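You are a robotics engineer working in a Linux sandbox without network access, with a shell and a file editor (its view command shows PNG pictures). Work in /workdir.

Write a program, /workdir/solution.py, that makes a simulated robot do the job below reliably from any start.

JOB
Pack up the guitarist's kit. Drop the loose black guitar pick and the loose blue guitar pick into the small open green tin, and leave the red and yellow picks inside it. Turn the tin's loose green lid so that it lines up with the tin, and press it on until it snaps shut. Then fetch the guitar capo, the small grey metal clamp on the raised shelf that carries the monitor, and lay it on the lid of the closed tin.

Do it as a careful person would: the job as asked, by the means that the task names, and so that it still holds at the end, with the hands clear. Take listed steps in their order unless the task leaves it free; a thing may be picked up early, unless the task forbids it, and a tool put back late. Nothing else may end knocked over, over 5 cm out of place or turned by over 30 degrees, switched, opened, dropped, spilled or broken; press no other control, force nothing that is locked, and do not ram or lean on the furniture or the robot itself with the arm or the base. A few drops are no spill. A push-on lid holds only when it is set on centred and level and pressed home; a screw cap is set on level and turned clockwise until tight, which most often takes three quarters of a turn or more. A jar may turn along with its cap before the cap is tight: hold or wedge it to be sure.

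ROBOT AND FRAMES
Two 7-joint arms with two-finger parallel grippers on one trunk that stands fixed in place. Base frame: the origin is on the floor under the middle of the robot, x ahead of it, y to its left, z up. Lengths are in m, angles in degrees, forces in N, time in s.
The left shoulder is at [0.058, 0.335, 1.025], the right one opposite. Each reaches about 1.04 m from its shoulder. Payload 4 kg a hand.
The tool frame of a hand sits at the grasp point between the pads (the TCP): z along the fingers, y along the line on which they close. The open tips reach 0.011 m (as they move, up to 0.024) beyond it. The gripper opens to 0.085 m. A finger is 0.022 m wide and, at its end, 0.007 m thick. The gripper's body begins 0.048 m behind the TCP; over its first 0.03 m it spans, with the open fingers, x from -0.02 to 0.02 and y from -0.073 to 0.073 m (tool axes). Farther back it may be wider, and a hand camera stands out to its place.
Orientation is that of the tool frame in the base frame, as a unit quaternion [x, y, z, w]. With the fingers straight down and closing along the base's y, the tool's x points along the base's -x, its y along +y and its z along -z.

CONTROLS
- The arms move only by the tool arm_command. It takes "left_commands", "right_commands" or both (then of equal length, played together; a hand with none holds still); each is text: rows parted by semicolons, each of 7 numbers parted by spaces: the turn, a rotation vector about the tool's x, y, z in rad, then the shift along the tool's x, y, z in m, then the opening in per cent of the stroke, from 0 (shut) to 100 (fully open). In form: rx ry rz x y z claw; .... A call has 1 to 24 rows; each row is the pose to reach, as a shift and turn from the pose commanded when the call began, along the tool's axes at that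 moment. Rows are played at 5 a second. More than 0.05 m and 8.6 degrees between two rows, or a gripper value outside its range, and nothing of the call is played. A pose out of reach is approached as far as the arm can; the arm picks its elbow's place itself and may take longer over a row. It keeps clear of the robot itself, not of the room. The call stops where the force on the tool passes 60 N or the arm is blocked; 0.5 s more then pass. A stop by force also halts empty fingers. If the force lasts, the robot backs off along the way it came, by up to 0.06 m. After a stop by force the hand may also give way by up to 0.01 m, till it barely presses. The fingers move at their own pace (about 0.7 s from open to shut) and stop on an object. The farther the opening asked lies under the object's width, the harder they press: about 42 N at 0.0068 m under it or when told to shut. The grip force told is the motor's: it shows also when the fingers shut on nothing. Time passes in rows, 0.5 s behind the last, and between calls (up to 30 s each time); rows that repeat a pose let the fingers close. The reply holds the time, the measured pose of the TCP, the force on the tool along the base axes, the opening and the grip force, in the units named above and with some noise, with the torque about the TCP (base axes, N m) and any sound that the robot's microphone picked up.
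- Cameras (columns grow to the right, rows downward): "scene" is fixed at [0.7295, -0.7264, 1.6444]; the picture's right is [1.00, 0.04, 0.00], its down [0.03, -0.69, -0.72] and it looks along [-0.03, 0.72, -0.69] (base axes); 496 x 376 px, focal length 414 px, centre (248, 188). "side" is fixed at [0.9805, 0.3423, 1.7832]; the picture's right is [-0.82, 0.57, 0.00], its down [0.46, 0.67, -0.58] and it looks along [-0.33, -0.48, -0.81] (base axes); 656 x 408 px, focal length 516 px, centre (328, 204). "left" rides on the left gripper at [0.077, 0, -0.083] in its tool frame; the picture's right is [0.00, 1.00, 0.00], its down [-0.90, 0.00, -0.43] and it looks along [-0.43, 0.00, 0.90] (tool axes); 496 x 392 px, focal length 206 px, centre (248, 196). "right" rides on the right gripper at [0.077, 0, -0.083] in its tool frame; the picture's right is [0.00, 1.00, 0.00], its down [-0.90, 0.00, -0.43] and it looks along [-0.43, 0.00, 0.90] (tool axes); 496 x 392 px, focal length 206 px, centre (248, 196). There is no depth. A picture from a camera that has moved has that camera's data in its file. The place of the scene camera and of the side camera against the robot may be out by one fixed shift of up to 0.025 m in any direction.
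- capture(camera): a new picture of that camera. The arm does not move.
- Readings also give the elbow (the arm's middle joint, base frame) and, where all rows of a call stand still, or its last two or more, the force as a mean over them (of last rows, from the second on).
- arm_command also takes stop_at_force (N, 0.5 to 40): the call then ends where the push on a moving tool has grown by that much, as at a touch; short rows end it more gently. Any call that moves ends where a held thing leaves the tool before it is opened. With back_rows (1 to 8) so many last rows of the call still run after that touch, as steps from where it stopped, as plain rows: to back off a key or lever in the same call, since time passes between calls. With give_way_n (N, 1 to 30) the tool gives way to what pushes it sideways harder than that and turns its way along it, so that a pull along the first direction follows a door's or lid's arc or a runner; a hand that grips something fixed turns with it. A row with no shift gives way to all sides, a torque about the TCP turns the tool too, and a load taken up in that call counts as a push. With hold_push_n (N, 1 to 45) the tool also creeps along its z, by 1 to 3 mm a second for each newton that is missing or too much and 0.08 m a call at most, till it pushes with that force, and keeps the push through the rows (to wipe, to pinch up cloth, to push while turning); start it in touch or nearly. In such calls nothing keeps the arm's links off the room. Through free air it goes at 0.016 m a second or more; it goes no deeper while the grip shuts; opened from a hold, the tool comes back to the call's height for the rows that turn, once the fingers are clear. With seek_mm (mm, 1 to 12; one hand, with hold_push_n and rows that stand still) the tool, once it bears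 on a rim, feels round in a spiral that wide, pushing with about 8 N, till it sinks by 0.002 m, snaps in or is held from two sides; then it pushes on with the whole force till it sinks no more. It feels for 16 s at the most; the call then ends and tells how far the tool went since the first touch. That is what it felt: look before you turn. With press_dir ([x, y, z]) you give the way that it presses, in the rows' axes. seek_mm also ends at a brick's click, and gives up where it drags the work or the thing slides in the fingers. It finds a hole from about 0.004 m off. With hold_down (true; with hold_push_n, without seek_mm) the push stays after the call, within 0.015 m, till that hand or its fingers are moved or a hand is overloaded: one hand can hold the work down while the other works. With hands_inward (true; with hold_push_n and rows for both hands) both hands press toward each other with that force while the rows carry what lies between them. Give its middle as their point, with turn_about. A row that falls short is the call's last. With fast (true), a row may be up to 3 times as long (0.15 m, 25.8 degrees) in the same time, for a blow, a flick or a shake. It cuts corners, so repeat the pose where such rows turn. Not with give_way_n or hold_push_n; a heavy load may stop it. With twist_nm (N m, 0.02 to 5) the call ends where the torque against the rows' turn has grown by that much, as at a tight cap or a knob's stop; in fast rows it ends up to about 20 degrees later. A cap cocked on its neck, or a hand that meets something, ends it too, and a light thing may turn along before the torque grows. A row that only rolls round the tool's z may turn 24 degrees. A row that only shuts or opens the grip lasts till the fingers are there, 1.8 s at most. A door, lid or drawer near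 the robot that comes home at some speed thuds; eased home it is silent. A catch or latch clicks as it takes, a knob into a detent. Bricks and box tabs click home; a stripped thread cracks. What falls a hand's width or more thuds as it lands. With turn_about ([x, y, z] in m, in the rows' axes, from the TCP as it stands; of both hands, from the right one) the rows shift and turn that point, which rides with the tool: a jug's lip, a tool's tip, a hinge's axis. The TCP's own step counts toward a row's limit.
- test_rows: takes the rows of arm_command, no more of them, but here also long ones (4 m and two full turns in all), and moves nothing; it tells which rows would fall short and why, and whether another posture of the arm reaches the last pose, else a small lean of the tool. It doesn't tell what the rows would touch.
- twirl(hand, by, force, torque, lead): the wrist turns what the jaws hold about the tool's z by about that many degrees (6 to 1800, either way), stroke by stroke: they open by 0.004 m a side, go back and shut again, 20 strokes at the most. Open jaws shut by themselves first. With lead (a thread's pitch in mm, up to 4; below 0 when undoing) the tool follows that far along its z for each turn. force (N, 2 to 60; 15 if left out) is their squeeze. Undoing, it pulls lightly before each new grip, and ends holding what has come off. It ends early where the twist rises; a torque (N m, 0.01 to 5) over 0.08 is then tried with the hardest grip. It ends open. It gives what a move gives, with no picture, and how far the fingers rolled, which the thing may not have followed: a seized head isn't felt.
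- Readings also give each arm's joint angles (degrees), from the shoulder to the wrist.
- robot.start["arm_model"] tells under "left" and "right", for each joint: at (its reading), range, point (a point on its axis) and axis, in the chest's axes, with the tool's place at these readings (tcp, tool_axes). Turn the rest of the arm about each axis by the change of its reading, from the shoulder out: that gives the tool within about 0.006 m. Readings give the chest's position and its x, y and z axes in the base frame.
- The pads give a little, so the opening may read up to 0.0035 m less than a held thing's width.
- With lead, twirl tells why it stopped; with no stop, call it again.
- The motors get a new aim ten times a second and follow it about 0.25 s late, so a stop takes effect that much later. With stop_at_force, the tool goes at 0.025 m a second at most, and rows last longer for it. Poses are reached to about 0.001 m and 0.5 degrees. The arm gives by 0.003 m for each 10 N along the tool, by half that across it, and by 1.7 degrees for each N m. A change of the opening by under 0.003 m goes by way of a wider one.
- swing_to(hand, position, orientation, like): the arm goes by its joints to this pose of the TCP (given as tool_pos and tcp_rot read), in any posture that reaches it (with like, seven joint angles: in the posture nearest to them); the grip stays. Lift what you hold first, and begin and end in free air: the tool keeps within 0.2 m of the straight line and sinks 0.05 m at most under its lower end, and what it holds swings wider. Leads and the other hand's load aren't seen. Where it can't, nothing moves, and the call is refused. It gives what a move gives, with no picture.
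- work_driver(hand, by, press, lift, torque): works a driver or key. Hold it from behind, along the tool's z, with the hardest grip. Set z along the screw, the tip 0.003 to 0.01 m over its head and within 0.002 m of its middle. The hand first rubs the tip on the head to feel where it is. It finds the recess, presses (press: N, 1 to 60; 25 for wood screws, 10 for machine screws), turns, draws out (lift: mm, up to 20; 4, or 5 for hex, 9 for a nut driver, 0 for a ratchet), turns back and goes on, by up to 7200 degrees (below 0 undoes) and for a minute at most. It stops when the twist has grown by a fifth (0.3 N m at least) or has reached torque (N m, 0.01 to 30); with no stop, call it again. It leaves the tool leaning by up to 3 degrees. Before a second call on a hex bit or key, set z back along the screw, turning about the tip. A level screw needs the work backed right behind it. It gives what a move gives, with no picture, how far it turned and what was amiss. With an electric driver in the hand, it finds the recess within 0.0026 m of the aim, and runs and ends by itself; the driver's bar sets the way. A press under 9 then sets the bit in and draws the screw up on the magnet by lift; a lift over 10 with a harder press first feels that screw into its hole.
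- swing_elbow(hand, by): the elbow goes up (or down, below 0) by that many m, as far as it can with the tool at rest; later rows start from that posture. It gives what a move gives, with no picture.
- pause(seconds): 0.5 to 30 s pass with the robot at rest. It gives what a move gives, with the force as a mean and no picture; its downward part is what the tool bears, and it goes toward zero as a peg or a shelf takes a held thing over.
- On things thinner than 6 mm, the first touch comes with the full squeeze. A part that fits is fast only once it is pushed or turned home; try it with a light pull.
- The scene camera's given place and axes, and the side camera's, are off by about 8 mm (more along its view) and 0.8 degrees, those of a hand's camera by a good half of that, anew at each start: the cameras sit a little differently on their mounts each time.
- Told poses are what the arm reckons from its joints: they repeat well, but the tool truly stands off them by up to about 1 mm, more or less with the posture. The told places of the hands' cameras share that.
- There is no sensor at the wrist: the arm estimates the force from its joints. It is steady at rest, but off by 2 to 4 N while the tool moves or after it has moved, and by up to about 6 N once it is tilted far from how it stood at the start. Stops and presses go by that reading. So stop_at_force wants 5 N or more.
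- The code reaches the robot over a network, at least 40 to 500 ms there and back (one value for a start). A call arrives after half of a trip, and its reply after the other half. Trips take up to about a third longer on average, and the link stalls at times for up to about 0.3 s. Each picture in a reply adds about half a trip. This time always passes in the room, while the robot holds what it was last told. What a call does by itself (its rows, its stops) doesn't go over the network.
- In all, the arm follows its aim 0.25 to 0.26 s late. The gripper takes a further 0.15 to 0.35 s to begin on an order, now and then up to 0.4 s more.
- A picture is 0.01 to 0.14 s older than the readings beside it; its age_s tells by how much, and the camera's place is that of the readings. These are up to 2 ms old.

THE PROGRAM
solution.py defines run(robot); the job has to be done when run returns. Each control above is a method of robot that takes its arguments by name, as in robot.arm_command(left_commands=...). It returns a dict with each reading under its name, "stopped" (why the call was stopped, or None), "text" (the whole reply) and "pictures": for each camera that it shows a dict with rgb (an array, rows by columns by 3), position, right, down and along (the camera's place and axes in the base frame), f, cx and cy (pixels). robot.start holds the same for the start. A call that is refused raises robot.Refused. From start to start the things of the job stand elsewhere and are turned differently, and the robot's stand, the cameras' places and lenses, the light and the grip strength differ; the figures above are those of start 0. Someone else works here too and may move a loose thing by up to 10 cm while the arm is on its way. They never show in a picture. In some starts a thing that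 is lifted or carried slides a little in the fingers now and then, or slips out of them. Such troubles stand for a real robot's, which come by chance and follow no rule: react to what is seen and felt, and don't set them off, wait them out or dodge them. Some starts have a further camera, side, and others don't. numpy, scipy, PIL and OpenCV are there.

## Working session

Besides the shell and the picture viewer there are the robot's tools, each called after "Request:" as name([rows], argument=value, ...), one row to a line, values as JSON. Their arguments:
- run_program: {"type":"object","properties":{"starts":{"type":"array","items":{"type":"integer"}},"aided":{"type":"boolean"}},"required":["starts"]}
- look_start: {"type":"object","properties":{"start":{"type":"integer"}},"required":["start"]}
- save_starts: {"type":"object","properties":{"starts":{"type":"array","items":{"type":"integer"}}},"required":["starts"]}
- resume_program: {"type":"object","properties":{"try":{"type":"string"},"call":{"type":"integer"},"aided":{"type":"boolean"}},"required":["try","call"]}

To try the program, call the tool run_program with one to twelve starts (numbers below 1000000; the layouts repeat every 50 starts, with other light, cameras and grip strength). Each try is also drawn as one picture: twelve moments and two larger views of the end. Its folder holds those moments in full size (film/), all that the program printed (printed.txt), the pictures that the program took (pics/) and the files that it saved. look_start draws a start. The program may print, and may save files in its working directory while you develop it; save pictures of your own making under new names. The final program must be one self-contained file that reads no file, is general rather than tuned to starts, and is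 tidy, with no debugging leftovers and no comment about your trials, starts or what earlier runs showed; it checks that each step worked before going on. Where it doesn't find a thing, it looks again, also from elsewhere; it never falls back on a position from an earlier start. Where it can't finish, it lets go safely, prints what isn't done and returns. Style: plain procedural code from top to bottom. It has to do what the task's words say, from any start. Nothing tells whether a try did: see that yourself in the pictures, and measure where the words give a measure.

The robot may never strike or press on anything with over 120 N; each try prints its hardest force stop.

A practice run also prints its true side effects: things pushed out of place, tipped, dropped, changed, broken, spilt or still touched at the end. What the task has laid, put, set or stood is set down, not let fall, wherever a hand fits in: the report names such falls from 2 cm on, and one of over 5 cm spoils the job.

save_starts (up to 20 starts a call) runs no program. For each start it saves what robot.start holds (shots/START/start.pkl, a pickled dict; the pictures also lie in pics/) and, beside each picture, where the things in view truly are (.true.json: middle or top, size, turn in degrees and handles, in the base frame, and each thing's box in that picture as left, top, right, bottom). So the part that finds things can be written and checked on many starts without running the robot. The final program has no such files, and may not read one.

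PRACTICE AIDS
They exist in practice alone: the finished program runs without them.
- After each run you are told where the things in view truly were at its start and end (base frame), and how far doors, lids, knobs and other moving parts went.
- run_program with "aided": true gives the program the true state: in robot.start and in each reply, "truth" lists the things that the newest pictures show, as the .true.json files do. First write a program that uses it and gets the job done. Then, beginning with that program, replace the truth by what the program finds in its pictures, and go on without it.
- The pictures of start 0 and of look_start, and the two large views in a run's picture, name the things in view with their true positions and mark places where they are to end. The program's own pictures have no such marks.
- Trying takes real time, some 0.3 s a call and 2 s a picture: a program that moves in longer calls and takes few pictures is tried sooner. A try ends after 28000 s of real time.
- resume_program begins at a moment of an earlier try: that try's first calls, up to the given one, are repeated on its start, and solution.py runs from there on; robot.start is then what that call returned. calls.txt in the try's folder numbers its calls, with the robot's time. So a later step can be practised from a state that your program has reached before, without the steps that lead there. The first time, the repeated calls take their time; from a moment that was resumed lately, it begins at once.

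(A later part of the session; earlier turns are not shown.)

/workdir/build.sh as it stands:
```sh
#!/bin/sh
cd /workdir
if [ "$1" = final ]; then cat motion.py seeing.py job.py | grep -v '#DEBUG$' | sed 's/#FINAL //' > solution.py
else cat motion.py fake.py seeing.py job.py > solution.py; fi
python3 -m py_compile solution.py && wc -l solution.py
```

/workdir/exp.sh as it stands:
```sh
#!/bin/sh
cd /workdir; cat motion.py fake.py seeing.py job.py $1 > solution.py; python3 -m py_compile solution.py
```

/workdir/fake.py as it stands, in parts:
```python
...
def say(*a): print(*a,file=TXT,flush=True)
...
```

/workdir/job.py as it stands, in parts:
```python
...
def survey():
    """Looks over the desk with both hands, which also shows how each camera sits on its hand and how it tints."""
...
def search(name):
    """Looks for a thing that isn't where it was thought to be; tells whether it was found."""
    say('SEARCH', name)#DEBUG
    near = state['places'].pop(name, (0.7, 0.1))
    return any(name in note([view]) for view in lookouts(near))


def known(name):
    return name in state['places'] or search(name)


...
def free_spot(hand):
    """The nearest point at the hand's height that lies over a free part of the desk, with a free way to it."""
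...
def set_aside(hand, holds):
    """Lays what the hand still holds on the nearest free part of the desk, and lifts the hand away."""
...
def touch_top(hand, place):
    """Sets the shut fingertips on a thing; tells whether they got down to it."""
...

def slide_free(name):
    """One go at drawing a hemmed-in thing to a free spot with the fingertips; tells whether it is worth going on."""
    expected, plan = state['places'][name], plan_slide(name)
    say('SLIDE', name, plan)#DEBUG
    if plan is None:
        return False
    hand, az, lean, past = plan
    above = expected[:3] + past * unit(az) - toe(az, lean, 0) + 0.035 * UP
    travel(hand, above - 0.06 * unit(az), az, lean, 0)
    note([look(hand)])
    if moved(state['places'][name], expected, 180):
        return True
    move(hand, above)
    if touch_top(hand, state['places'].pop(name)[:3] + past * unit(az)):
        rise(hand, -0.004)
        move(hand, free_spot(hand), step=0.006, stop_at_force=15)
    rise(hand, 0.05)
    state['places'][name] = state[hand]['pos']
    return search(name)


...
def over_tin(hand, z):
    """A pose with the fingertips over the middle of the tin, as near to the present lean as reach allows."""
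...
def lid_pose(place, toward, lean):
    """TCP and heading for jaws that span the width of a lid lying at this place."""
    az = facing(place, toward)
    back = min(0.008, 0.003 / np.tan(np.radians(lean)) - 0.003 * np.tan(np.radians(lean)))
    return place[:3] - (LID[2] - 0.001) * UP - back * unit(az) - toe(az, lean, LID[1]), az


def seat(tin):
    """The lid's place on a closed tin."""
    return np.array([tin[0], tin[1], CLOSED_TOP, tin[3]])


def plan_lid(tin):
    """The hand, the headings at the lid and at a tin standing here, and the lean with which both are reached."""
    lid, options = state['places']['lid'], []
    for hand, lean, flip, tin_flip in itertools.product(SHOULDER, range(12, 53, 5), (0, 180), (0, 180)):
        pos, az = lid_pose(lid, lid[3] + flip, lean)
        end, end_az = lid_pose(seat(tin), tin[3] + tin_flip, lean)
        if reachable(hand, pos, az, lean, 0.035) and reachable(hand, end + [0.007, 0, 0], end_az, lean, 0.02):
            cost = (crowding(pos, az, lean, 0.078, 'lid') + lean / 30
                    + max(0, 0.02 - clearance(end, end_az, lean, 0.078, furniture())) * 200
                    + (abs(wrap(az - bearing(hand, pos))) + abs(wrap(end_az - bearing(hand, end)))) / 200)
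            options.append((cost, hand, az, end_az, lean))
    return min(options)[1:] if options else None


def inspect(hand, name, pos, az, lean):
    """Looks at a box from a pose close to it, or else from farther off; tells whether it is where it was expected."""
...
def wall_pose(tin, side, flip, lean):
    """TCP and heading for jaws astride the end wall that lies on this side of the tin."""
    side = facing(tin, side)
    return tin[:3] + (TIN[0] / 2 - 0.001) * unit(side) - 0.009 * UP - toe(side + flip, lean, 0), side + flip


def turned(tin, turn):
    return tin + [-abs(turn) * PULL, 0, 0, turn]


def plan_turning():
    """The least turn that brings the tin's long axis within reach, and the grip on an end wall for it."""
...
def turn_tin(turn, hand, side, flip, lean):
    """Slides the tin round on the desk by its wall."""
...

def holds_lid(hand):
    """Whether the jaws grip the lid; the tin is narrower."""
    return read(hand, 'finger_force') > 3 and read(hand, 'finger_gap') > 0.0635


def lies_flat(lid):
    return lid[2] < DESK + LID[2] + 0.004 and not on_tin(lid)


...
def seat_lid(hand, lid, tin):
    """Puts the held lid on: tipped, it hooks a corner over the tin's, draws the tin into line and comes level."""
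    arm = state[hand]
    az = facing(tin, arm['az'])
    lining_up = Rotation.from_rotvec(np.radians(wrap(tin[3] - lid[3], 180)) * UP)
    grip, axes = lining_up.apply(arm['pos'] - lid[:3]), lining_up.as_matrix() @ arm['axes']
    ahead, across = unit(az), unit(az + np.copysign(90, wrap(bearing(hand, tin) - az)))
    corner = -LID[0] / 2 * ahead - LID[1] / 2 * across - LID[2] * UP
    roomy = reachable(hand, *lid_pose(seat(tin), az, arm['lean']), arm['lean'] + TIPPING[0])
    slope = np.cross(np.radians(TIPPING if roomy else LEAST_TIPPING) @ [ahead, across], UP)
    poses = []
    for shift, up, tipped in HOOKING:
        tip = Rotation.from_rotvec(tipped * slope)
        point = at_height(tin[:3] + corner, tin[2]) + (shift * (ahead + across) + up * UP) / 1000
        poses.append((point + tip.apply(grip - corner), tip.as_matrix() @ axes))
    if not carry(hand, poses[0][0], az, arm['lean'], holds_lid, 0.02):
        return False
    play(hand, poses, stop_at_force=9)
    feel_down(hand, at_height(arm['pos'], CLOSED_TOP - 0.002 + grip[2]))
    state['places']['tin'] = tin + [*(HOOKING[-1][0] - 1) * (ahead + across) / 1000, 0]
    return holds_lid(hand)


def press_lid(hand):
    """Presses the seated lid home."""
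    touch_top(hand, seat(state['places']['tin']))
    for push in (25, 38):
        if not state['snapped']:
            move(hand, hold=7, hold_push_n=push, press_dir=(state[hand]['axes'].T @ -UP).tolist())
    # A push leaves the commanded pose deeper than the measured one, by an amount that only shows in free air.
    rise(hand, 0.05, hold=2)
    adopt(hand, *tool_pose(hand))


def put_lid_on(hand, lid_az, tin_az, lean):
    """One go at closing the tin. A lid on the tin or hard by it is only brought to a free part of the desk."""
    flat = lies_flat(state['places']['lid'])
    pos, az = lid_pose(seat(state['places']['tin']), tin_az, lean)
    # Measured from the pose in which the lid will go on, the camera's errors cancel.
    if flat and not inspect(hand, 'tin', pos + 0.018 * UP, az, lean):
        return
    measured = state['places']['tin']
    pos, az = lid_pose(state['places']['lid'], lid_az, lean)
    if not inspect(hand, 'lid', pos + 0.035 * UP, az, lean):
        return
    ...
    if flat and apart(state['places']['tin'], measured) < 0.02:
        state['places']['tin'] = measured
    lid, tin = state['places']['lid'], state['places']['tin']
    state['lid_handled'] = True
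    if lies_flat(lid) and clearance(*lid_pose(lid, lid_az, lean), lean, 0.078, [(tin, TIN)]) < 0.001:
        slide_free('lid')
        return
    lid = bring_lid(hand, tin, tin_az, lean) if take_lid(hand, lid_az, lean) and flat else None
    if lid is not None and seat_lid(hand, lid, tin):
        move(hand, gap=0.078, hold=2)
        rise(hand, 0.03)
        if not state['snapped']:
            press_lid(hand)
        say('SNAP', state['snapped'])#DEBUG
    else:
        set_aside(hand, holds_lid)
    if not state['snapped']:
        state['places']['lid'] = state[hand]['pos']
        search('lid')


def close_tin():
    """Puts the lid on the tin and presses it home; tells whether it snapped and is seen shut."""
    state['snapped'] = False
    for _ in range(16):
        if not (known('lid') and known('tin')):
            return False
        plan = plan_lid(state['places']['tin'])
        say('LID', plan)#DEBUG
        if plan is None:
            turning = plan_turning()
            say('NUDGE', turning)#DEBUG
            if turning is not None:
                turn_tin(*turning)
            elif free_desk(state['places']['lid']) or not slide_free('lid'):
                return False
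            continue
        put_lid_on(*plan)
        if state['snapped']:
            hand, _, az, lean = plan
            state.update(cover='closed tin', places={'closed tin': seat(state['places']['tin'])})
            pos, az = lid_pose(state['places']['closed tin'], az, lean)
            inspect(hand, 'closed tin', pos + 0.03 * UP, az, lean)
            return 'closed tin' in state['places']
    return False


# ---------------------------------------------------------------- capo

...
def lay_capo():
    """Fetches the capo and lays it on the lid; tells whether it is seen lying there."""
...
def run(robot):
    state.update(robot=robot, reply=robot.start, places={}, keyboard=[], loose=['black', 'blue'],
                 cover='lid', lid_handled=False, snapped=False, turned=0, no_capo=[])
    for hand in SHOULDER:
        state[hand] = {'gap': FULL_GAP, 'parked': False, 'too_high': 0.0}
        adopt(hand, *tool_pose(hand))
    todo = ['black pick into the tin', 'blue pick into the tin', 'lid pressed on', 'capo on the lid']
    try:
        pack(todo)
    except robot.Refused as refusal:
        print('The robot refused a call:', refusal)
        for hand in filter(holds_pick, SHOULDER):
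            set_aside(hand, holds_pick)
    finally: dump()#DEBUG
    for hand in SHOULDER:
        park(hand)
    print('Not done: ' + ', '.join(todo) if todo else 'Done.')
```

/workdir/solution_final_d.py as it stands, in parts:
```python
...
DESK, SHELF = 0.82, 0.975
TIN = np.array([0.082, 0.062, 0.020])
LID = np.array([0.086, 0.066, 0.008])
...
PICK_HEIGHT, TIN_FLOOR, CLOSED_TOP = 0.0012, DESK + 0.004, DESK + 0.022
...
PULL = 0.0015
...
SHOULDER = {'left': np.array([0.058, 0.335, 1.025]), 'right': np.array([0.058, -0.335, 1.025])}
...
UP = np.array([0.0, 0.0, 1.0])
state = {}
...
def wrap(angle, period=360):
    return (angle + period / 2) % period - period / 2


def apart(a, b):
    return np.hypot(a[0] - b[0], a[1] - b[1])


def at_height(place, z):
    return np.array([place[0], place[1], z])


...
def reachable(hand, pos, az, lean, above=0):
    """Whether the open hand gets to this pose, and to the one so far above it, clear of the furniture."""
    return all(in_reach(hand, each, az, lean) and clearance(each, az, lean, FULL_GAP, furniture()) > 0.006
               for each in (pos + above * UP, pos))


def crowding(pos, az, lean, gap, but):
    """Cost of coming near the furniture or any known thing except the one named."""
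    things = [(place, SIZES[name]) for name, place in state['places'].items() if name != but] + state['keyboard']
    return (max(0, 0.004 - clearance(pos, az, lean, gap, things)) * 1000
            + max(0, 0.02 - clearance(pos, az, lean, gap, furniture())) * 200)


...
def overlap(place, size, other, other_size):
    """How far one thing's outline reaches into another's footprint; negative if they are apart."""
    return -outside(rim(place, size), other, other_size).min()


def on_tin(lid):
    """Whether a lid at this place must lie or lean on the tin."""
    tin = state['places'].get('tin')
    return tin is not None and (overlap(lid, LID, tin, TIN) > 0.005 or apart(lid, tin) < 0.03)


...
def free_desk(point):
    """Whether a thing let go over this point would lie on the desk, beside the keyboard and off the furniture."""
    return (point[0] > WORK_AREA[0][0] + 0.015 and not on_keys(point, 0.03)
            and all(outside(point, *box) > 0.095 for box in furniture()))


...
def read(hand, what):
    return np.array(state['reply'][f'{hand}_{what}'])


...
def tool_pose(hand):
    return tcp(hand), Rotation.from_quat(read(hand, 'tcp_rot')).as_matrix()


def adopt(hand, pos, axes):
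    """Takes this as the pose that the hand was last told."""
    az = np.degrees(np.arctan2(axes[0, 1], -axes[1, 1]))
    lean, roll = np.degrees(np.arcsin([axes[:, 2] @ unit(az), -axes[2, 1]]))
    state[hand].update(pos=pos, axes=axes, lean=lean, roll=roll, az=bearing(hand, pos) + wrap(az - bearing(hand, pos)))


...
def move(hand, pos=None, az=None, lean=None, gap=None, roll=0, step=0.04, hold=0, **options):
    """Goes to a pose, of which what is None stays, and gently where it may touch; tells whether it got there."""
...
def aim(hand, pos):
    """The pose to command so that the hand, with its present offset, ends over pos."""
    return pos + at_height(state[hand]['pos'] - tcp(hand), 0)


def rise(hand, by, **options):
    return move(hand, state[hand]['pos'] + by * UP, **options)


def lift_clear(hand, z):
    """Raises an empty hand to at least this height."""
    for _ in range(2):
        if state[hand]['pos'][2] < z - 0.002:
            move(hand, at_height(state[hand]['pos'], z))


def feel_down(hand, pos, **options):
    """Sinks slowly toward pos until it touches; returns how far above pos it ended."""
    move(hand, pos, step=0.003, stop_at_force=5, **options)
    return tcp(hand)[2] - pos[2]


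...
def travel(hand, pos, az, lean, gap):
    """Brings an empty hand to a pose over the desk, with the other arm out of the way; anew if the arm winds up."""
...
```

```bash
cd /workdir; python3 - <<'EOF'
import re
s=open('job.py').read()
def rep(a,b):
    global s
    assert s.count(a)==1,(s.count(a),a)
    s=s.replace(a,b)

rep('''def slide_free(name):
    """One go at drawing a hemmed-in thing to a free spot with the fingertips; tells whether it is worth going on."""''',
'''def slide(name, by=None):
    """One go at drawing a thing with the fingertips, so far or to a free spot; tells whether it is worth going on."""''')
rep('''        move(hand, free_spot(hand), step=0.006, stop_at_force=15)''',
'''        move(hand, free_spot(hand) if by is None else state[hand]['pos'] + by, step=0.006, stop_at_force=15)''')
s=s.replace('slide_free(','slide(')

rep('''    """The hand, the headings at the lid and at a tin standing here, and the lean with which both are reached."""
    lid, options = state['places']['lid'], []
''','''    """The hand, the headings at the lid and at a tin standing here, and the lean with which both are reached."""
    lid, options = state['places']['lid'], []
    only_lifting = not lies_flat(lid)
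''')
rep('''        if reachable(hand, pos, az, lean, 0.035) and reachable(hand, end + [0.007, 0, 0], end_az, lean, 0.02):
''','''        seatable = only_lifting or reachable(hand, end + [0.007, 0, 0], end_az, lean, 0.02)
        if seatable and reachable(hand, pos, az, lean, 0.035):
''')

a=s.index('def turned(tin, turn):'); b=s.index('def holds_lid(hand):')
s=s[:a]+'''def plan_nudge(home):
    """The least pull and turn that bring the tin within reach but keep it near its home, and the grip for it."""
    tin, options = state['places']['tin'], []
    for size, sense in itertools.product(range(7, 23, 3), (1, -1, 0)):
        way = np.array([-PULL, 0, 0, sense])
        goal = tin + size * way
        if apart(goal, home) > 0.042 or abs(wrap(goal[3] - home[3], 180)) > 23 or not plan_lid(goal - 4 * way):
            continue
        in_the_way = sum(max(0, 0.003 + overlap(goal, TIN, *box))
                         for box in state['keyboard'] + [(state['places']['lid'], LID)])
        for hand, side, flip, lean in itertools.product(SHOULDER, (tin[3], tin[3] + 180), (90, -90), range(20, 56, 5)):
            pos, az = wall_pose(tin, side, flip, lean)
            if reachable(hand, pos, az, lean, 0.04) and reachable(hand, *wall_pose(goal, side, flip, lean), lean):
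                cost = size / 10 + (sense == 0) + lean / 60 + 100 * in_the_way + crowding(pos, az, lean, 0.02, 'tin')
                options.append((cost, size * way, hand, side, flip, lean))
    return min(options, key=lambda option: option[0])[1:] if options else None


def nudge_tin(by, hand, side, flip, lean):
    """Slides the tin over the desk by its wall."""
    pos, az = wall_pose(state['places']['tin'], side, flip, lean)
    if not inspect(hand, 'tin', pos + 0.04 * UP, az, lean):
        return
    tin = state['places']['tin']
    pos, az = wall_pose(tin, side, flip, lean)
    pos = aim(hand, pos)
    move(hand, pos + 0.03 * UP, az, gap=0.02, hold=2)
    if feel_down(hand, pos) < 0.004:
        move(hand, gap=0, hold=2)
        move(hand, *wall_pose(tin + by, side, flip, lean), step=0.003, stop_at_force=10)
        move(hand, gap=0.016, hold=2)
    rise(hand, 0.04)
    inspect(hand, 'tin', state[hand]['pos'], state[hand]['az'], lean)


def bring_in_reach(home):
    """One go at moving the tin or the lid to where a hand can work on it; tells whether it is worth going on."""
    if on_tin(state['places']['lid']):
        return slide('lid', [-0.015, 0, 0])
    nudge = plan_nudge(home)
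    say('NUDGE', nudge)#DEBUG
    if nudge is None:
        return not free_desk(state['places']['lid']) and slide('lid')
    nudge_tin(*nudge)
    return True


'''+s[b:]

rep('''    feel_down(hand, at_height(arm['pos'], CLOSED_TOP - 0.002 + grip[2]))
''','''    if holds_lid(hand):
        feel_down(hand, at_height(arm['pos'], CLOSED_TOP - 0.002 + grip[2]))
''')

a=s.index('def press_lid(hand):'); b=s.index('def put_lid_on(')
s=s[:a]+'''def press_lid(hand):
    """Presses the seated lid home."""
    touch_top(hand, seat(state['places']['tin']))
    for push in (25, 38):
        if not state['snapped']:
            move(hand, hold=7, hold_push_n=push, press_dir=(state[hand]['axes'].T @ -UP).tolist())
    # A push leaves the commanded pose deeper than the measured one, by an amount that only shows in free air.
    rise(hand, 0.05, hold=2)
    adopt(hand, *tool_pose(hand))


def lid_lined_up(hand):
    """Looks where the loose lid has ended up; tells whether it covers the tin, in line with it."""
    state['places']['lid'] = state[hand]['pos']
    if not search('lid') or 'tin' not in state['places']:
        return False
    lid, tin = state['places']['lid'], state['places']['tin']
    return apart(lid, tin) < 0.02 and abs(wrap(lid[3] - tin[3], 180)) < 6


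'''+s[b:]

rep('''    if lid is not None and seat_lid(hand, lid, tin):
        move(hand, gap=0.078, hold=2)
        rise(hand, 0.03)
        if not state['snapped']:
            press_lid(hand)
        say('SNAP', state['snapped'])#DEBUG
    else:
        set_aside(hand, holds_lid)
    if not state['snapped']:
        state['places']['lid'] = state[hand]['pos']
        search('lid')
''','''    if lid is not None and seat_lid(hand, lid, tin):
        move(hand, gap=0.078, hold=2)
        rise(hand, 0.03)
    else:
        set_aside(hand, holds_lid)
        # A lid that has slipped from the fingers onto the tin may need no more than the press.
        if state['snapped'] or not lid_lined_up(hand) or not flat:
            return
        state['places']['tin'] = np.insert(state['places']['lid'][[0, 1, 3]], 2, tin[2])
        travel(hand, *over_tin(hand, CLOSED_TOP + 0.03), 0)
    if not state['snapped']:
        press_lid(hand)
    say('SNAP', state['snapped'])#DEBUG
    if not state['snapped']:
        lid_lined_up(hand)
''')

rep('''    state['snapped'] = False
    for _ in range(16):
        if not (known('lid') and known('tin')):
            return False
        plan = plan_lid(state['places']['tin'])
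        say('LID', plan)#DEBUG
        if plan is None:
            turning = plan_turning()
            say('NUDGE', turning)#DEBUG
            if turning is not None:
                turn_tin(*turning)
            elif free_desk(state['places']['lid']) or not slide('lid'):
                return False
            continue
''','''    state['snapped'], home = False, None
    for _ in range(16):
        if not (known('lid') and known('tin')):
            return False
        plan = plan_lid(state['places']['tin'])
        say('LID', plan)#DEBUG
        if plan is None:
            home = state['places']['tin'] if home is None else home
            if not bring_in_reach(home):
                return False
            continue
''')
rep("snapped=False, turned=0, no_capo=[]","snapped=False, no_capo=[]")
open('job.py','w').write(s)
EOF
./build.sh; ls e2*.py; cat e28.py e29.py | head -80; cat res.sh
```

```text
1619 solution.py
e2.py
e20.py
e21.py
e22.py
e23.py
e24.py
e25.py
e26.py
e27.py
e28.py
e29.py

def drag(name,target,hand,az,lean):
    for _ in range(3):
        if not known(name): return
        p=state['places'][name]
        if apart(p,target)<0.004: break
        travel(hand,p[:3]-toe(az,lean,0)+0.035*UP,az,lean,0); touch_top(hand,p); rise(hand,-0.003)
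        move(hand,state[hand]['pos']+at_height(np.array(target)-p[:2],0),step=0.006,stop_at_force=15); rise(hand,0.05)
        state['places'][name]=state[hand]['pos']; search(name)
    say('PLACED',target,state['places'].get(name))
_close=close_tin
def close_tin():
    lid,tin=state['places']['lid'],state['places']['tin']
    best_=None
    for side in (90,-90):
        d=unit(lid[3]+side)
        for r in np.arange(0.04,0.12,0.001):
            p=lid.copy(); p[:2]=tin[:2]+r*d[:2]
            if max(overlap(p,LID,tin,TIN),overlap(tin,TIN,p,LID))<-0.002: break
        if best_ is None or apart(p,lid)<apart(best_,lid): best_=p
    via=best_[:2]+(best_[:2]-tin[:2])*0.3
    drag('lid',tuple(via),'left',0,30)
    drag('lid',tuple(best_[:2]),'left',0,30)
    search('tin'); print('gap',overlap(state['places']['lid'],LID,state['places']['tin'],TIN))
    return _close()

def pack(todo):
    survey(); state['loose']=['blue']; state['places'].pop('blue',None)
    known('tin')
    travel('left',*over_tin('left',DESK+0.055),0.07)
    print('landing',landing('left','blue',False))
    print('tin',state['places']['tin'])
for r in "$@"; do echo $r; sh log.sh $r 400 | sed "s/'centre': //g; s/'yaw': //g; s/'tilt': //g" | sort; done
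```

```bash
cd /workdir; python3 - <<'EOF'
s=open('job.py').read()
def rep(a,b):
    global s
    assert s.count(a)==1,(s.count(a),a)
    s=s.replace(a,b)
rep('''def known(name):
''','''def search_from(hand, name):
    """Looks for a thing that the hand has just left."""
    state['places'][name] = state[hand]['pos']
    return search(name)


def known(name):
''')
rep('''    rise(hand, 0.05)
    state['places'][name] = state[hand]['pos']
    return search(name)
''','''    rise(hand, 0.05)
    return search_from(hand, name)
''')
a=s.index('def press_lid(hand):'); b=s.index('def put_lid_on(')
s=s[:a]+'''def press_lid(hand):
    """Presses the seated lid home; if it doesn't snap, looks where it lies."""
    touch_top(hand, seat(state['places']['tin']))
    for push in (25, 38):
        if not state['snapped']:
            move(hand, hold=7, hold_push_n=push, press_dir=(state[hand]['axes'].T @ -UP).tolist())
    # A push leaves the commanded pose deeper than the measured one, by an amount that only shows in free air.
    rise(hand, 0.05, hold=2)
    adopt(hand, *tool_pose(hand))
    say('SNAP', state['snapped'])#DEBUG
    if not state['snapped']:
        search_from(hand, 'lid')


def press_if_lined_up(hand):
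    """Presses a lid home that has slipped from the fingers onto the tin, if it lies in line with it."""
    lid, tin = state['places']['lid'], state['places']['tin']
    if apart(lid, tin) < 0.02 and abs(wrap(lid[3] - tin[3], 180)) < 6:
        state['places']['tin'] = np.array([lid[0], lid[1], tin[2], lid[3]])
        travel(hand, *over_tin(hand, CLOSED_TOP + 0.03), 0)
        press_lid(hand)


'''+s[b:]
a=s.index("    if lid is not None and seat_lid(hand, lid, tin):"); b=s.index('def close_tin(')
s=s[:a]+'''    if lid is not None and seat_lid(hand, lid, tin):
        move(hand, gap=0.078, hold=2)
        rise(hand, 0.03)
        if not state['snapped']:
            press_lid(hand)
    else:
        set_aside(hand, holds_lid)
        if not state['snapped'] and search_from(hand, 'lid') and flat:
            press_if_lined_up(hand)


'''+s[b:]
open('job.py','w').write(s)
EOF
cat > e31.py <<'EOF'

def pack(todo):
    # resume with the lid lying on the tin, not snapped
    hand = 'left' if read('left', 'tool_pos')[0] > read('right', 'tool_pos')[0] else 'right'
    for h in SHOULDER: state[h]['gap'] = float(read(h, 'finger_gap'))
    lift_clear(hand, DESK + 0.1)
    state.update(loose=[], lid_handled=True)
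    survey()
    print(state['places'])
    lid = state['places']['lid']
    state['places']['tin'] = np.array([lid[0] - 0.012, lid[1] + 0.003, DESK + 0.02, lid[3] + 1])
    if MODE == 'press':
        state[hand]['lean'] = 40
        if search_from(hand, 'lid'): press_if_lined_up(hand)
        print('snapped', state['snapped'], state['places'])
    else:
        if close_tin():
            todo.remove('lid pressed on')
            if lay_capo(): todo.remove('capo on the lid')
MODE = 'press'
EOF
./exp.sh e31.py; awk 'length>120' job.py | grep -v DEBUG
```

```text
(no output)
```

Request:
resume_program(try="100_start838", call=151, aided=true)

```text
start 838: the program ran to its end; ended at 376 s after 25 calls; force stops 0; side effects: none; picture: runs/104_start838/film.png
truly, at the start (base frame, m): guitar pick middle [0.646, -0.024, 0.821], turned 84.0 degrees; pick tin middle [0.809, -0.03, 0.83], turned -176.0 degrees; guitar pick middle [0.869, 0.281, 0.821], turned 162.0 degrees; guitar capo middle [0.988, -0.308, 0.987], turned -93.0 degrees; tin lid middle [0.63, 0.2, 0.824], turned -90.0 degrees
truly, at the end (base frame, m): pick tin middle [0.811, -0.041, 0.83], turned -166.0 degrees; guitar capo middle [0.988, -0.308, 0.987], turned -93.0 degrees; tin lid middle [0.811, -0.041, 0.838], turned -166.0 degrees; gel wrist rest middle [0.596, -0.61, 0.828]; keypad zero key middle [0.71, -0.472, 0.827], slid to -0.0 (shut 0.0, open 0.002); forward arrow key middle [0.71, -0.44, 0.827], slid to -0.0 (shut 0.0, open 0.002); pop filter middle [0.378, -0.865, 1.02], turned to -0.0 degrees (shut 0.0, open -60.0); down arrow key middle [0.71, -0.421, 0.827], slid to -0.0 (shut 0.0, open 0.002); keypad dot key middle [0.71, -0.499, 0.827],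 slid to -0.0 (shut 0.0, open 0.002); second ctrl key middle [0.71, -0.376, 0.827], slid to -0.0 (shut 0.0, open 0.002); keypad enter key middle [0.719, -0.517, 0.827], slid to -0.0 (shut 0.0, open 0.002); second fn key middle [0.71, -0.353, 0.827], slid to -0.0 (shut 0.0, open 0.002); menu key middle [0.71, -0.332, 0.827], slid to -0.0 (shut 0.0, open 0.002); second shift key middle [0.728, -0.364, 0.827], slid to -0.0 (shut 0.0, open 0.002); second alt key middle [0.71, -0.309, 0.827], slid to -0.0 (shut 0.0, open 0.002); instant print middle [0.825, 0.472, 0.981], turned -86.0 degrees
truly, parts that move: grave key slides from 0 (shut) to 2 (open) mm: -0 at the start, -0 to -0 on the way, -0 at the end; escape key slides from 0 (shut) to 2 (open) mm: -0 at the start, -0 to -0 on the way, -0 at the end; tab key slides from 0 (shut) to 2 (open) mm: -0 at the start, -0 to -0 on the way, -0 at the end; one key slides from 0 (shut) to 2 (open) mm: -0 at the start, -0 to -0 on the way, -0 at the end; caps key slides from 0 (shut) to 2 (open) mm: -0 at the start, -0 to -0 on the way, -0 at the end; function one key slides from 0 (shut) to 2 (open) mm: -0 at the start, -0 to -0 on the way, -0 at the end; letter q key slides from 0 (shut) to 2 (open) mm: -0 at the start, -0 to -0 on the way, -0 at the end; preamp power switch turns from 0 (shut) to 44 (open) degrees: 44 at the start, 44 to 44 on the way, 44 at the end
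{'lid': array([  0.8098,  -0.0431,   0.848 , -74.8125])}
snapped True {'tin': array([  0.8095,  -0.0441,   0.84  , -78.1875]), 'lid': array([  0.8095,  -0.0441,   0.841 , -78.1875])}
Not done: black pick into the tin, blue pick into the tin, lid pressed on, capo on the lid
```

```bash
cd /workdir; sed -i "s/^MODE = 'press'/MODE = 'pull'/" e31.py; ./exp.sh e31.py
```

```text
(no output)
```

Request:
resume_program(try="100_start838", call=151, aided=true)

```text
start 838: the program ran to its end; ended at 491 s after 84 calls; force stops 0; side effects: none; picture: runs/105_start838/film.png
truly, at the start (base frame, m): guitar pick middle [0.646, -0.024, 0.821], turned 84.0 degrees; pick tin middle [0.809, -0.03, 0.83], turned -176.0 degrees; guitar pick middle [0.869, 0.281, 0.821], turned 162.0 degrees; guitar capo middle [0.988, -0.308, 0.987], turned -93.0 degrees; tin lid middle [0.63, 0.2, 0.824], turned -90.0 degrees
truly, at the end (base frame, m): pick tin middle [0.807, -0.041, 0.83], turned -159.0 degrees; guitar capo middle [0.807, -0.035, 0.853], turned -69.0 degrees; tin lid middle [0.808, -0.041, 0.839], turned -158.0 degrees; gel wrist rest middle [0.596, -0.61, 0.828]; pop filter middle [0.378, -0.865, 1.02], turned to -0.0 degrees (shut 0.0, open -60.0); keypad zero key middle [0.71, -0.472, 0.827], slid to -0.0 (shut 0.0, open 0.002); forward arrow key middle [0.71, -0.44, 0.827], slid to -0.0 (shut 0.0, open 0.002); down arrow key middle [0.71, -0.421, 0.827], slid to -0.0 (shut 0.0, open 0.002); keypad dot key middle [0.71, -0.499, 0.827], slid to -0.0 (shut 0.0, open 0.002); back arrow key middle [0.71, -0.403, 0.827], slid to -0.0 (shut 0.0, open 0.002); second ctrl key middle [0.71, -0.376, 0.827], slid to -0.0 (shut 0.0, open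 0.002); keypad enter key middle [0.719, -0.517, 0.827], slid to -0.0 (shut 0.0, open 0.002); second fn key middle [0.71, -0.353, 0.827], slid to -0.0 (shut 0.0, open 0.002); menu key middle [0.71, -0.332, 0.827], slid to -0.0 (shut 0.0, open 0.002); second shift key middle [0.728, -0.364, 0.827], slid to -0.0 (shut 0.0, open 0.002); second alt key middle [0.71, -0.309, 0.827], slid to -0.0 (shut 0.0, open 0.002)
truly, parts that move: ctrl key slides from 0 (shut) to 2 (open) mm: -0 at the start, -0 to -0 on the way, -0 at the end; shift key slides from 0 (shut) to 2 (open) mm: -0 at the start, -0 to -0 on the way, -0 at the end; caps key slides from 0 (shut) to 2 (open) mm: -0 at the start, -0 to -0 on the way, -0 at the end; fn key slides from 0 (shut) to 2 (open) mm: -0 at the start, -0 to -0 on the way, -0 at the end; tab key slides from 0 (shut) to 2 (open) mm: -0 at the start, -0 to -0 on the way, -0 at the end; grave key slides from 0 (shut) to 2 (open) mm: -0 at the start, -0 to -0 on the way, -0 at the end; letter a key slides from 0 (shut) to 2 (open) mm: -0 at the start, -0 to -0 on the way, -0 at the end; letter z key slides from 0 (shut) to 2 (open) mm: -0 at the start, -0 to -0 on the way, -0 at the end
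{'lid': array([  0.8098,  -0.0422,   0.847 , -77.0625])}
Not done: black pick into the tin, blue pick into the tin
```

```bash
cd /workdir; grep -v '^  [lr] t=' runs/105_start838/trace.txt | cut -c1-200 | head -70
```

```text
LOOK 0 left survey
LOOK 1 left survey
LOOK 2 left survey
MOUNT left [ 0.003  -0.007   0.0015 -0.65  ] [0.     0.001  0.0352]
LOOK 3 right survey
LOOK 4 right survey
LOOK 5 right survey
MOUNT right [ 0.0043 -0.0052 -0.0099  0.225 ] [0.     0.0133 0.0217]
   saw lid [  0.8098  -0.0422   0.847  -77.0625] off [-2.2 -0.2] z 4.0 turn -1.1 tilt 0
KEYBOARD [(array([ 0.7555, -0.327 ,  0.829 ,  0.    ]), (np.float64(0.11699999999999577), 0.44))]
LID ('left', np.float64(-77.0625), np.float64(-76.0625), 52)
LOOK 6 left inspect
   saw lid [  0.8124  -0.041    0.847  -76.3125] off [0.4 1. ] z 4.0 turn -0.3 tilt 0
SEARCH lid
LOOK 7 left lookouts
   saw tin [  0.8141  -0.0428   0.84   -76.7188] off [ 1.1 -0.8] z 0.0 turn -0.7 tilt 0
   saw lid [  0.8107   0.0912   0.828  -75.9375] off [-0.3 -0.8] z 1.0 turn 0.1 tilt 0
LID None
NUDGE (array([-0.0105,  0.    ,  0.    ,  7.    ]), 'right', np.float64(-76.71875), 90, 25)
UNWIND left None [  0.5  -3.8  25.3 101.8  -4.8  68.1  26.1]
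LOOK 8 right inspect
   saw tin [  0.8141  -0.0418   0.84   -75.7812] off [1.1 0.2] z 0.0 turn 0.2 tilt 0
   saw lid [  0.8121   0.091    0.828  -77.3438] off [ 1.1 -1. ] z 1.0 turn -1.3 tilt 0
LOOK 9 right inspect
   saw tin [  0.7998  -0.0405   0.84   -68.75  ] off [-0.2 -0.5] z 0.0 turn 0.2 tilt 0
   saw lid [  0.8117   0.0911   0.828  -76.875 ] off [ 0.7 -0.9] z 1.0 turn -0.9 tilt 0
LID ('left', np.float64(-76.875), np.float64(-68.75), 42)
LOOK 10 left inspect
   saw tin [  0.8017  -0.0392   0.84   -68.75  ] off [1.7 0.8] z 0.0 turn 0.2 tilt 0
LOOK 11 left inspect
   saw tin [  0.8004  -0.0414   0.84   -68.4375] off [ 0.4 -1.4] z 0.0 turn 0.6 tilt 0
   saw lid [  0.8118   0.0921   0.828  -76.5625] off [0.8 0.1] z 1.0 turn -0.6 tilt 0
HEIGHT left 0.6
LOOK 12 left bring_lid
LOOK 13 left inspect
   saw closed tin [  0.8077  -0.0405   0.842  -68.2812] off [0.7 0.5] z -1.0 turn -0.3 tilt 0
SEARCH capo [ 0.9   -0.3    0.991]
LOOK 14 right search_capo
CAPO [  0.9873  -0.311    0.991  358.0625   1.    ] ('right', 0, 55)
LOOK 15 right take_capo
   saw capo [  0.9866  -0.3105   0.991  356.125    1.    ] off [-1.4 -2.5] z -9.0 turn -0.9 tilt 2
ROUTE [array([ 0.   ,  0.   , -0.022])] True
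LOOK 16 right bring_capo
   saw closed tin [  0.8084  -0.0417   0.842  -69.375 ] off [ 1.4 -0.7] z -1.0 turn -1.4 tilt 0
LAID True
LOOK 17 right lay_capo
   saw capo [ 0.806  -0.0376  0.858  20.3125  1.    ] off [-1.  -2.6] z -8.0 turn -0.7 tilt 2
```

```bash
cd /workdir; python3 - <<'EOF'
s=open('e31.py').read()
s=s.replace("""    else:
        if close_tin():""","""    else:
        print('slide', bring_in_reach(state['places']['tin']), state['places'])
        global plan_nudge
        real = plan_nudge
        plan_nudge = lambda home: real(home - [0, 0, 0, 20])
        if close_tin():""").replace("            if lay_capo(): todo.remove('capo on the lid')\n","")
open('e32.py','w').write(s)
EOF
./exp.sh e32.py
```

```text
(no output)
```

Request:
resume_program(try="100_start838", call=151, aided=true)

```text
start 838: the program ran to its end; ended at 850 s after 239 calls; force stops 0; side effects: pick tin was pushed out of place; picture: runs/106_start838/film.png
truly, at the start (base frame, m): guitar pick middle [0.646, -0.024, 0.821], turned 84.0 degrees; pick tin middle [0.809, -0.03, 0.83], turned -176.0 degrees; guitar pick middle [0.869, 0.281, 0.821], turned 162.0 degrees; guitar capo middle [0.988, -0.308, 0.987], turned -93.0 degrees; tin lid middle [0.63, 0.2, 0.824], turned -90.0 degrees
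truly, at the end (base frame, m): pick tin middle [0.634, 0.326, 0.83], turned -164.0 degrees; guitar capo middle [0.988, -0.308, 0.987], turned -93.0 degrees; tin lid middle [0.633, 0.326, 0.839], turned -164.0 degrees; gel wrist rest middle [0.596, -0.61, 0.828]; keypad zero key middle [0.71, -0.472, 0.827], slid to -0.0 (shut 0.0, open 0.002); pop filter middle [0.378, -0.865, 1.02], turned to -0.0 degrees (shut 0.0, open -60.0); second ctrl key middle [0.71, -0.376, 0.827], slid to -0.0 (shut 0.0, open 0.002); second fn key middle [0.71, -0.353, 0.827], slid to -0.0 (shut 0.0, open 0.002); menu key middle [0.71, -0.332, 0.827], slid to -0.0 (shut 0.0, open 0.002); second shift key middle [0.728, -0.364, 0.827], slid to -0.0 (shut 0.0, open 0.002); second alt key middle [0.71, -0.309, 0.827], slid to -0.0 (shut 0.0, open 0.002); instant print middle [0.825, 0.472, 0.981], turned -86.0 degrees; slash key middle [0.728, -0.33, 0.827], slid to -0.0 (shut 0.0, open 0.002); enter key middle [0.746, -0.369, 0.827], slid to -0.0 (shut 0.0, open 0.002)
truly, parts that move: ctrl key slides from 0 (shut) to 2 (open) mm: -0 at the start, -0 to -0 on the way, -0 at the end; shift key slides from 0 (shut) to 2 (open) mm: -0 at the start, -0 to -0 on the way, -0 at the end; caps key slides from 0 (shut) to 2 (open) mm: -0 at the start, -0 to -0 on the way, -0 at the end; fn key slides from 0 (shut) to 2 (open) mm: -0 at the start, -0 to -0 on the way, -0 at the end; tab key slides from 0 (shut) to 2 (open) mm: -0 at the start, -0 to -0 on the way, -0 at the end; grave key slides from 0 (shut) to 2 (open) mm: -0 at the start, -0 to -0 on the way, -0 at the end; letter a key slides from 0 (shut) to 2 (open) mm: -0 at the start, -0 to -0 on the way, -0 at the end; letter z key slides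 from 0 (shut) to 2 (open) mm: -0 at the start, -0 to -0 on the way, -0 at the end
{'lid': array([  0.809 ,  -0.0409,   0.848 , -80.25  ])}
slide True {'tin': array([  0.797 ,  -0.0379,   0.84  , -79.25  ]), 'lid': array([  0.7954,  -0.0407,   0.848 , -79.3125])}
Not done: black pick into the tin, blue pick into the tin, lid pressed on, capo on the lid
```

```bash
cd /workdir; grep -v '^  [lr] t=' runs/106_start838/trace.txt | cut -c1-200 | tail -n +10 | head -70
```

```text
KEYBOARD [(array([ 0.7555, -0.3255,  0.829 ,  0.    ]), (np.float64(0.11699999999999577), 0.44))]
SLIDE lid ('right', 20, 25, 0.005)
LOOK 6 right slide
   saw lid [  0.8096  -0.0429   0.841  -76.5   ] off [-2.4 -0.9] z -2.0 turn -0.5 tilt 0
SEARCH lid
LOOK 7 right lookouts
   saw lid [  0.7954  -0.0407   0.848  -79.3125] off [-2.6  0.3] z 5.0 turn -3.3 tilt 0
LID ('left', np.float64(-79.3125), np.float64(-79.25), 52)
LOOK 8 left inspect
   saw lid [  0.7983  -0.0407   0.847  -76.125 ] off [0.3 0.3] z 4.0 turn -0.1 tilt 0
SEARCH lid
LOOK 9 left lookouts
   saw lid [  0.7194   0.064    0.848  -75.5625] off [-1.6  0. ] z 5.0 turn 0.4 tilt 0
LID ('left', np.float64(-75.5625), np.float64(-79.25), 12)
LOOK 10 left inspect
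   saw lid [  0.7224   0.0628   0.847  -75.75  ] off [ 1.4 -1.2] z 4.0 turn 0.2 tilt 0
SEARCH lid
LOOK 11 left lookouts
   saw lid [  0.7223   0.1764   0.847  -76.125 ] off [-0.7  0.4] z 4.0 turn -0.1 tilt 0
LID ('left', np.float64(-76.125), np.float64(-79.25), 12)
LOOK 12 left inspect
   saw lid [  0.7236   0.1748   0.847  -75.75  ] off [ 0.6 -1.2] z 4.0 turn 0.2 tilt 0
SEARCH lid
LOOK 13 left lookouts
   saw lid [  0.7203   0.293    0.848  -72.75  ] off [-3.7 -3. ] z 5.0 turn 3.2 tilt 0
LID ('left', np.float64(-72.75), np.float64(-79.25), 12)
LOOK 14 left inspect
   saw lid [  0.725    0.2941   0.847  -75.75  ] off [ 1.  -1.9] z 4.0 turn 0.2 tilt 0
SEARCH lid
LOOK 15 left lookouts
   saw lid [  0.5994   0.296    0.848  -78.9375] off [-3.6  0. ] z 5.0 turn -2.9 tilt 0
LID ('left', np.float64(-78.9375), np.float64(-79.25), 12)
LOOK 16 left inspect
   saw lid [  0.6038   0.2948   0.847  -75.9375] off [ 0.8 -1.2] z 4.0 turn 0.1 tilt 0
SEARCH lid
LOOK 17 left lookouts
   saw lid [  0.6018   0.1456   0.848  -77.25  ] off [-1.2 -0.4] z 5.0 turn -1.2 tilt 0
LID ('left', np.float64(-77.25), np.float64(-79.25), 12)
LOOK 18 left inspect
   saw lid [  0.6041   0.1443   0.847  -75.75  ] off [ 1.1 -1.7] z 4.0 turn 0.2 tilt 0
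SEARCH lid
LOOK 19 left lookouts
   saw lid [  0.6006   0.2641   0.848  -73.3125] off [-2.4 -1.9] z 5.0 turn 2.7 tilt 0
LID ('left', np.float64(-73.3125), np.float64(-79.25), 12)
LOOK 20 left inspect
   saw lid [  0.6044   0.2643   0.847  -75.75  ] off [ 1.4 -1.7] z 4.0 turn 0.2 tilt 0
SEARCH lid
LOOK 21 left lookouts
   saw lid [  0.6018   0.3873   0.847  -75.5625] off [-1.2  0.3] z 4.0 turn 0.4 tilt 0
LID ('left', np.float64(-75.5625), np.float64(-79.25), 12)
LOOK 22 left inspect
   saw lid [  0.6045   0.3861   0.847  -75.5625] off [ 1.5 -0.9] z 4.0 turn 0.4 tilt 0
SEARCH lid
LOOK 23 left lookouts
   saw lid [  0.7198   0.2933   0.848  -72.75  ] off [-3.2 -2.7] z 5.0 turn 3.2 tilt 0
LID ('left', np.float64(-72.75), np.float64(-79.25), 12)
LOOK 24 left inspect
   saw lid [  0.724    0.2946   0.847  -75.75  ] off [ 1.  -1.4] z 4.0 turn 0.2 tilt 0
SEARCH lid
LOOK 25 left lookouts
   saw lid [  0.7175   0.2975   0.848  -70.6875] off [-2.5 -2.5] z 5.0 turn 3.3 tilt 0
LID ('left', np.float64(-70.6875), np.float64(-79.25), 12)
LOOK 26 left inspect
   saw lid [  0.7219   0.2991   0.847  -73.5   ] off [ 1.9 -0.9] z 4.0 turn 0.5 tilt 0
SEARCH lid
LOOK 27 left lookouts
   saw lid [  0.6023   0.3271   0.847  -73.6875] off [-1.7  1.1] z 4.0 turn 0.3 tilt 0
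LID ('left', np.float64(-73.6875), np.float64(-79.25), 12)
LOOK 28 left inspect
   saw lid [  0.605    0.3251   0.847  -73.5   ] off [ 1.  -0.9] z 4.0 turn 0.5 tilt 0
```

```bash
cd /workdir; grep -n -B6 -A4 'snap' runs/106_start838/trace.txt | cut -c1-260 | head -40
```

```text
23-  r t=360 [ 0.8135 -0.0392  0.9095] 20 25 err [0.2 0.  0.1] F [0.2, 0.3, -1.6] g 0.0 23.7  ['stops so far: 1']  J [11, 65, -41, 37, 43, 62, -16]
24-  r t=362 [ 0.8135 -0.0392  0.9095] 20 25 err [-0.2  0.4 -0.9] F [0.0, -0.3, -1.3] g 0.0 23.6  ['stops so far: 1']  J [11, 65, -41, 37, 43, 62, -16]
25-  r t=364 [ 0.8143 -0.0417  0.8795] 20 25 err [-0.1  0.9 -1.1] F [-0.3, 0.1, -1.4] g 0.0 23.7  ['stops so far: 1'] {'stop_at_force': 8} J [10, 66, -40, 40, 44, 58, -18]
26-  r t=367 [ 0.8143 -0.0417  0.8615] 20 25 err [-0.   0.2  7.2] F [-1.3, 0.0, 0.5] g 0.0 20.3 TOUCH ['stops so far: 1'] {'stop_at_force': 5} J [10, 66, -39, 41, 44, 57, -18]
27-  r t=368 [ 0.8143 -0.0415  0.8647] 20 25 err [0.2 0.4 3.7] F [-1.2, 0.1, 2.7] g 0.0 19.9  ['stops so far: 1']  J [10, 66, -39, 41, 44, 56, -18]
28-  r t=369 [ 0.7993 -0.0415  0.8647] 20 25 err [1.2 1.1 3.9] F [0.6, 0.4, 2.0] g 0.0 19.7  ['stops so far: 1'] {'stop_at_force': 15} J [10, 64, -38, 47, 44, 53, -21]
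29:  r t=371 [ 0.7993 -0.0415  0.9147] 20 25 err [-0.1  0.2 -0.7] F [0.3, 0.8, -2.8] g 0.0 23.4  ['heard: snap', 'stops so far: 1']  J [10, 62, -39, 42, 42, 59, -18]
30-SEARCH lid
31-  r t=373 [ 0.68  -0.03   0.955] -0 30 err [0.2 0.3 0. ] F [-0.9, 0.6, -1.9] g 0.0852 0.0  ['stops so far: 1']  J [20, 41, -23, 74, 44, 48, -59]
32-LOOK 7 right lookouts
33-   saw lid [  0.7954  -0.0407   0.848  -79.3125] off [-2.6  0.3] z 5.0 turn -3.3 tilt 0
```

```bash
cd /workdir; python3 - <<'EOF'
s=open('job.py').read()
a=s.index('def close_tin('); b=s.index('# ---------------------------------------------------------------- capo')
s=s[:a]+'''def seen_shut(plan):
    """Whether the tin is seen with its lid on after the snap, at first from the pose in which the lid went on."""
    state.update(cover='closed tin', places={'closed tin': seat(state['places']['tin'])})
    if plan is None:
        return search('closed tin')
    hand, _, az, lean = plan
    pos, az = lid_pose(state['places']['closed tin'], az, lean)
    inspect(hand, 'closed tin', pos + 0.03 * UP, az, lean)
    return 'closed tin' in state['places']


def close_tin():
    """Puts the lid on the tin and presses it home; tells whether it snapped and is seen shut."""
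    state['snapped'], home, going_on = False, None, True
    for _ in range(16):
        if not (going_on and known('lid') and known('tin')):
            return False
        plan = plan_lid(state['places']['tin'])
        say('LID', plan)#DEBUG
        if plan is None:
            home = state['places']['tin'] if home is None else home
            going_on = bring_in_reach(home)
        else:
            put_lid_on(*plan)
        if state['snapped']:
            return seen_shut(plan)
    return False


'''+s[b:]
open('job.py','w').write(s)
s=open('e31.py').read()
s=s.replace("""    else:
        if close_tin():""","""    else:
        global plan_lid
        real = plan_lid
        calls = []
        def first_none(tin):
            calls.append(1)
            return None if len(calls) == 1 else real(tin)
        plan_lid = first_none
        if close_tin():""")
open('e32.py','w').write(s)
EOF
./exp.sh e32.py; awk 'length>120' job.py | grep -v DEBUG
```

```text
(no output)
```

Request:
resume_program(try="100_start838", call=151, aided=true)

```text
start 838: the program ran to its end; ended at 510 s after 103 calls; force stops 0; side effects: none; picture: runs/107_start838/film.png
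truly, at the start (base frame, m): guitar pick middle [0.646, -0.024, 0.821], turned 84.0 degrees; pick tin middle [0.809, -0.03, 0.83], turned -176.0 degrees; guitar pick middle [0.869, 0.281, 0.821], turned 162.0 degrees; guitar capo middle [0.988, -0.308, 0.987], turned -93.0 degrees; tin lid middle [0.63, 0.2, 0.824], turned -90.0 degrees
truly, at the end (base frame, m): pick tin middle [0.803, -0.045, 0.83], turned -167.0 degrees; guitar capo middle [0.806, -0.046, 0.852], turned -69.0 degrees; tin lid middle [0.803, -0.045, 0.838], turned -167.0 degrees; gel wrist rest middle [0.596, -0.61, 0.828]; pop filter middle [0.378, -0.865, 1.02], turned to -0.0 degrees (shut 0.0, open -60.0); keypad zero key middle [0.71, -0.472, 0.827], slid to -0.0 (shut 0.0, open 0.002); forward arrow key middle [0.71, -0.44, 0.827], slid to -0.0 (shut 0.0, open 0.002); down arrow key middle [0.71, -0.421, 0.827], slid to -0.0 (shut 0.0, open 0.002); back arrow key middle [0.71, -0.403, 0.827], slid to -0.0 (shut 0.0, open 0.002); second ctrl key middle [0.71, -0.376, 0.827], slid to -0.0 (shut 0.0, open 0.002); second fn key middle [0.71, -0.353, 0.827], slid to -0.0 (shut 0.0, open 0.002); up arrow key middle [0.728, -0.421, 0.827], slid to -0.0 (shut 0.0, open 0.002); menu key middle [0.71, -0.332, 0.827], slid to -0.0 (shut 0.0, open 0.002); second shift key middle [0.728, -0.364, 0.827], slid to -0.0 (shut 0.0, open 0.002); second alt key middle [0.71, -0.309, 0.827], slid to -0.0 (shut 0.0, open 0.002); instant print middle [0.825, 0.472, 0.981], turned -86.0 degrees
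truly, parts that move: ctrl key slides from 0 (shut) to 2 (open) mm: -0 at the start, -0 to -0 on the way, -0 at the end; shift key slides from 0 (shut) to 2 (open) mm: -0 at the start, -0 to -0 on the way, -0 at the end; caps key slides from 0 (shut) to 2 (open) mm: -0 at the start, -0 to -0 on the way, -0 at the end; fn key slides from 0 (shut) to 2 (open) mm: -0 at the start, -0 to -0 on the way, -0 at the end; tab key slides from 0 (shut) to 2 (open) mm: -0 at the start, -0 to -0 on the way, -0 at the end; grave key slides from 0 (shut) to 2 (open) mm: -0 at the start, -0 to -0 on the way, -0 at the end; letter a key slides from 0 (shut) to 2 (open) mm: -0 at the start, -0 to -0 on the way, -0 at the end; letter z key slides from 0 (shut) to 2 (open) mm: -0 at the start, -0 to -0 on the way, -0 at the end
{'lid': array([  0.8089,  -0.0404,   0.848 , -80.4375])}
Not done: black pick into the tin, blue pick into the tin
```

```bash
cd /workdir; grep -v '^  [lr] t=' runs/107_start838/trace.txt | cut -c1-200 | tail -n +10 | head -70
```

```text
KEYBOARD [(array([ 0.7555, -0.3255,  0.829 ,  0.    ]), (np.float64(0.11699999999999577), 0.44))]
LID None
SLIDE lid ('right', 20, 25, 0.005)
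LOOK 6 right slide
   saw lid [  0.8095  -0.0422   0.841  -76.6875] off [-2.5 -0.2] z -2.0 turn -0.7 tilt 0
SEARCH lid
LOOK 7 right lookouts
   saw lid [  0.7943  -0.0405   0.848  -79.3125] off [-1.7  0.5] z 5.0 turn -3.3 tilt 0
LID ('left', np.float64(-79.3125), np.float64(-79.4375), 52)
LOOK 8 left inspect
   saw lid [  0.7969  -0.0409   0.847  -76.3125] off [0.9 0.1] z 4.0 turn -0.3 tilt 0
SEARCH lid
LOOK 9 left lookouts
   saw tin [  0.7969  -0.0432   0.84   -76.0938] off [-0.1 -1.2] z 0.0 turn -0.1 tilt 0
   saw lid [  0.7187   0.0603   0.828  -76.0938] off [-1.3 -0.7] z 1.0 turn -0.1 tilt 0
LID ('left', np.float64(-76.09375), np.float64(-76.09375), 47)
LOOK 10 left inspect
   saw tin [  0.7983  -0.0411   0.84   -76.4062] off [1.3 0.9] z 0.0 turn -0.4 tilt 0
LOOK 11 left inspect
   saw tin [  0.7976  -0.0421   0.84   -76.875 ] off [ 0.6 -0.1] z 0.0 turn -0.9 tilt 0
   saw lid [  0.7203   0.0618   0.828  -76.25  ] off [0.3 0.8] z 1.0 turn -0.2 tilt 0
HEIGHT left 0.3
SEARCH lid
LOOK 12 left lookouts
   saw tin [  0.7968  -0.0424   0.84   -76.4062] off [-0.2 -0.4] z 0.0 turn -0.4 tilt 0
   saw lid [  0.7883   0.0558   0.828  -72.6562] off [-0.7 -1.2] z 1.0 turn 0.3 tilt 0
LID ('left', np.float64(-72.65625), np.float64(-76.40625), 47)
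LOOK 13 left inspect
   saw tin [  0.7973  -0.0412   0.84   -76.5625] off [0.3 0.8] z 0.0 turn -0.6 tilt 0
LOOK 14 left inspect
   saw tin [  0.7976  -0.0416   0.84   -75.9375] off [0.6 0.4] z 0.0 turn 0.1 tilt 0
   saw lid [  0.7893   0.0578   0.828  -72.9688] off [0.3 0.8] z 1.0 turn 0.0 tilt 0
HEIGHT left 0.2
LOOK 15 left bring_lid
ASTRAY
SNAP True
LOOK 16 left inspect
   saw closed tin [  0.8032  -0.0456   0.842  -77.5   ] off [0.2 0.4] z 0.0 turn -0.5 tilt 0
SEARCH capo [ 0.9   -0.3    0.991]
LOOK 17 right search_capo
CAPO [  0.9827  -0.3113   0.991  354.8125   1.    ] ('right', 0, 55)
LOOK 18 right take_capo
   saw capo [  0.9861  -0.3108   0.991  356.3125   1.    ] off [-1.9 -2.8] z -9.0 turn -0.7 tilt 2
ROUTE [array([ 0.   ,  0.   , -0.022])] True
LOOK 19 right bring_capo
   saw closed tin [  0.8037  -0.0468   0.842  -77.1875] off [ 0.7 -0.8] z 0.0 turn -0.2 tilt 0
LAID True
LOOK 20 right lay_capo
   saw capo [ 0.8049 -0.0489  0.858  20.0625  1.    ] off [-1.1 -2.9] z -6.0 turn -0.9 tilt 2
```

```bash
cd /workdir; ./build.sh final; awk 'length>120' solution.py; grep -n 'DEBUG\|say(\|truth\|open(\|report(\|trace(' solution.py; python3 -m pyflakes solution.py 2>/dev/null; for f in motion seeing job; do cp $f.py ${f}_108.py; done; cp solution.py solution_final_e.py
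```

```text
1574 solution.py
```

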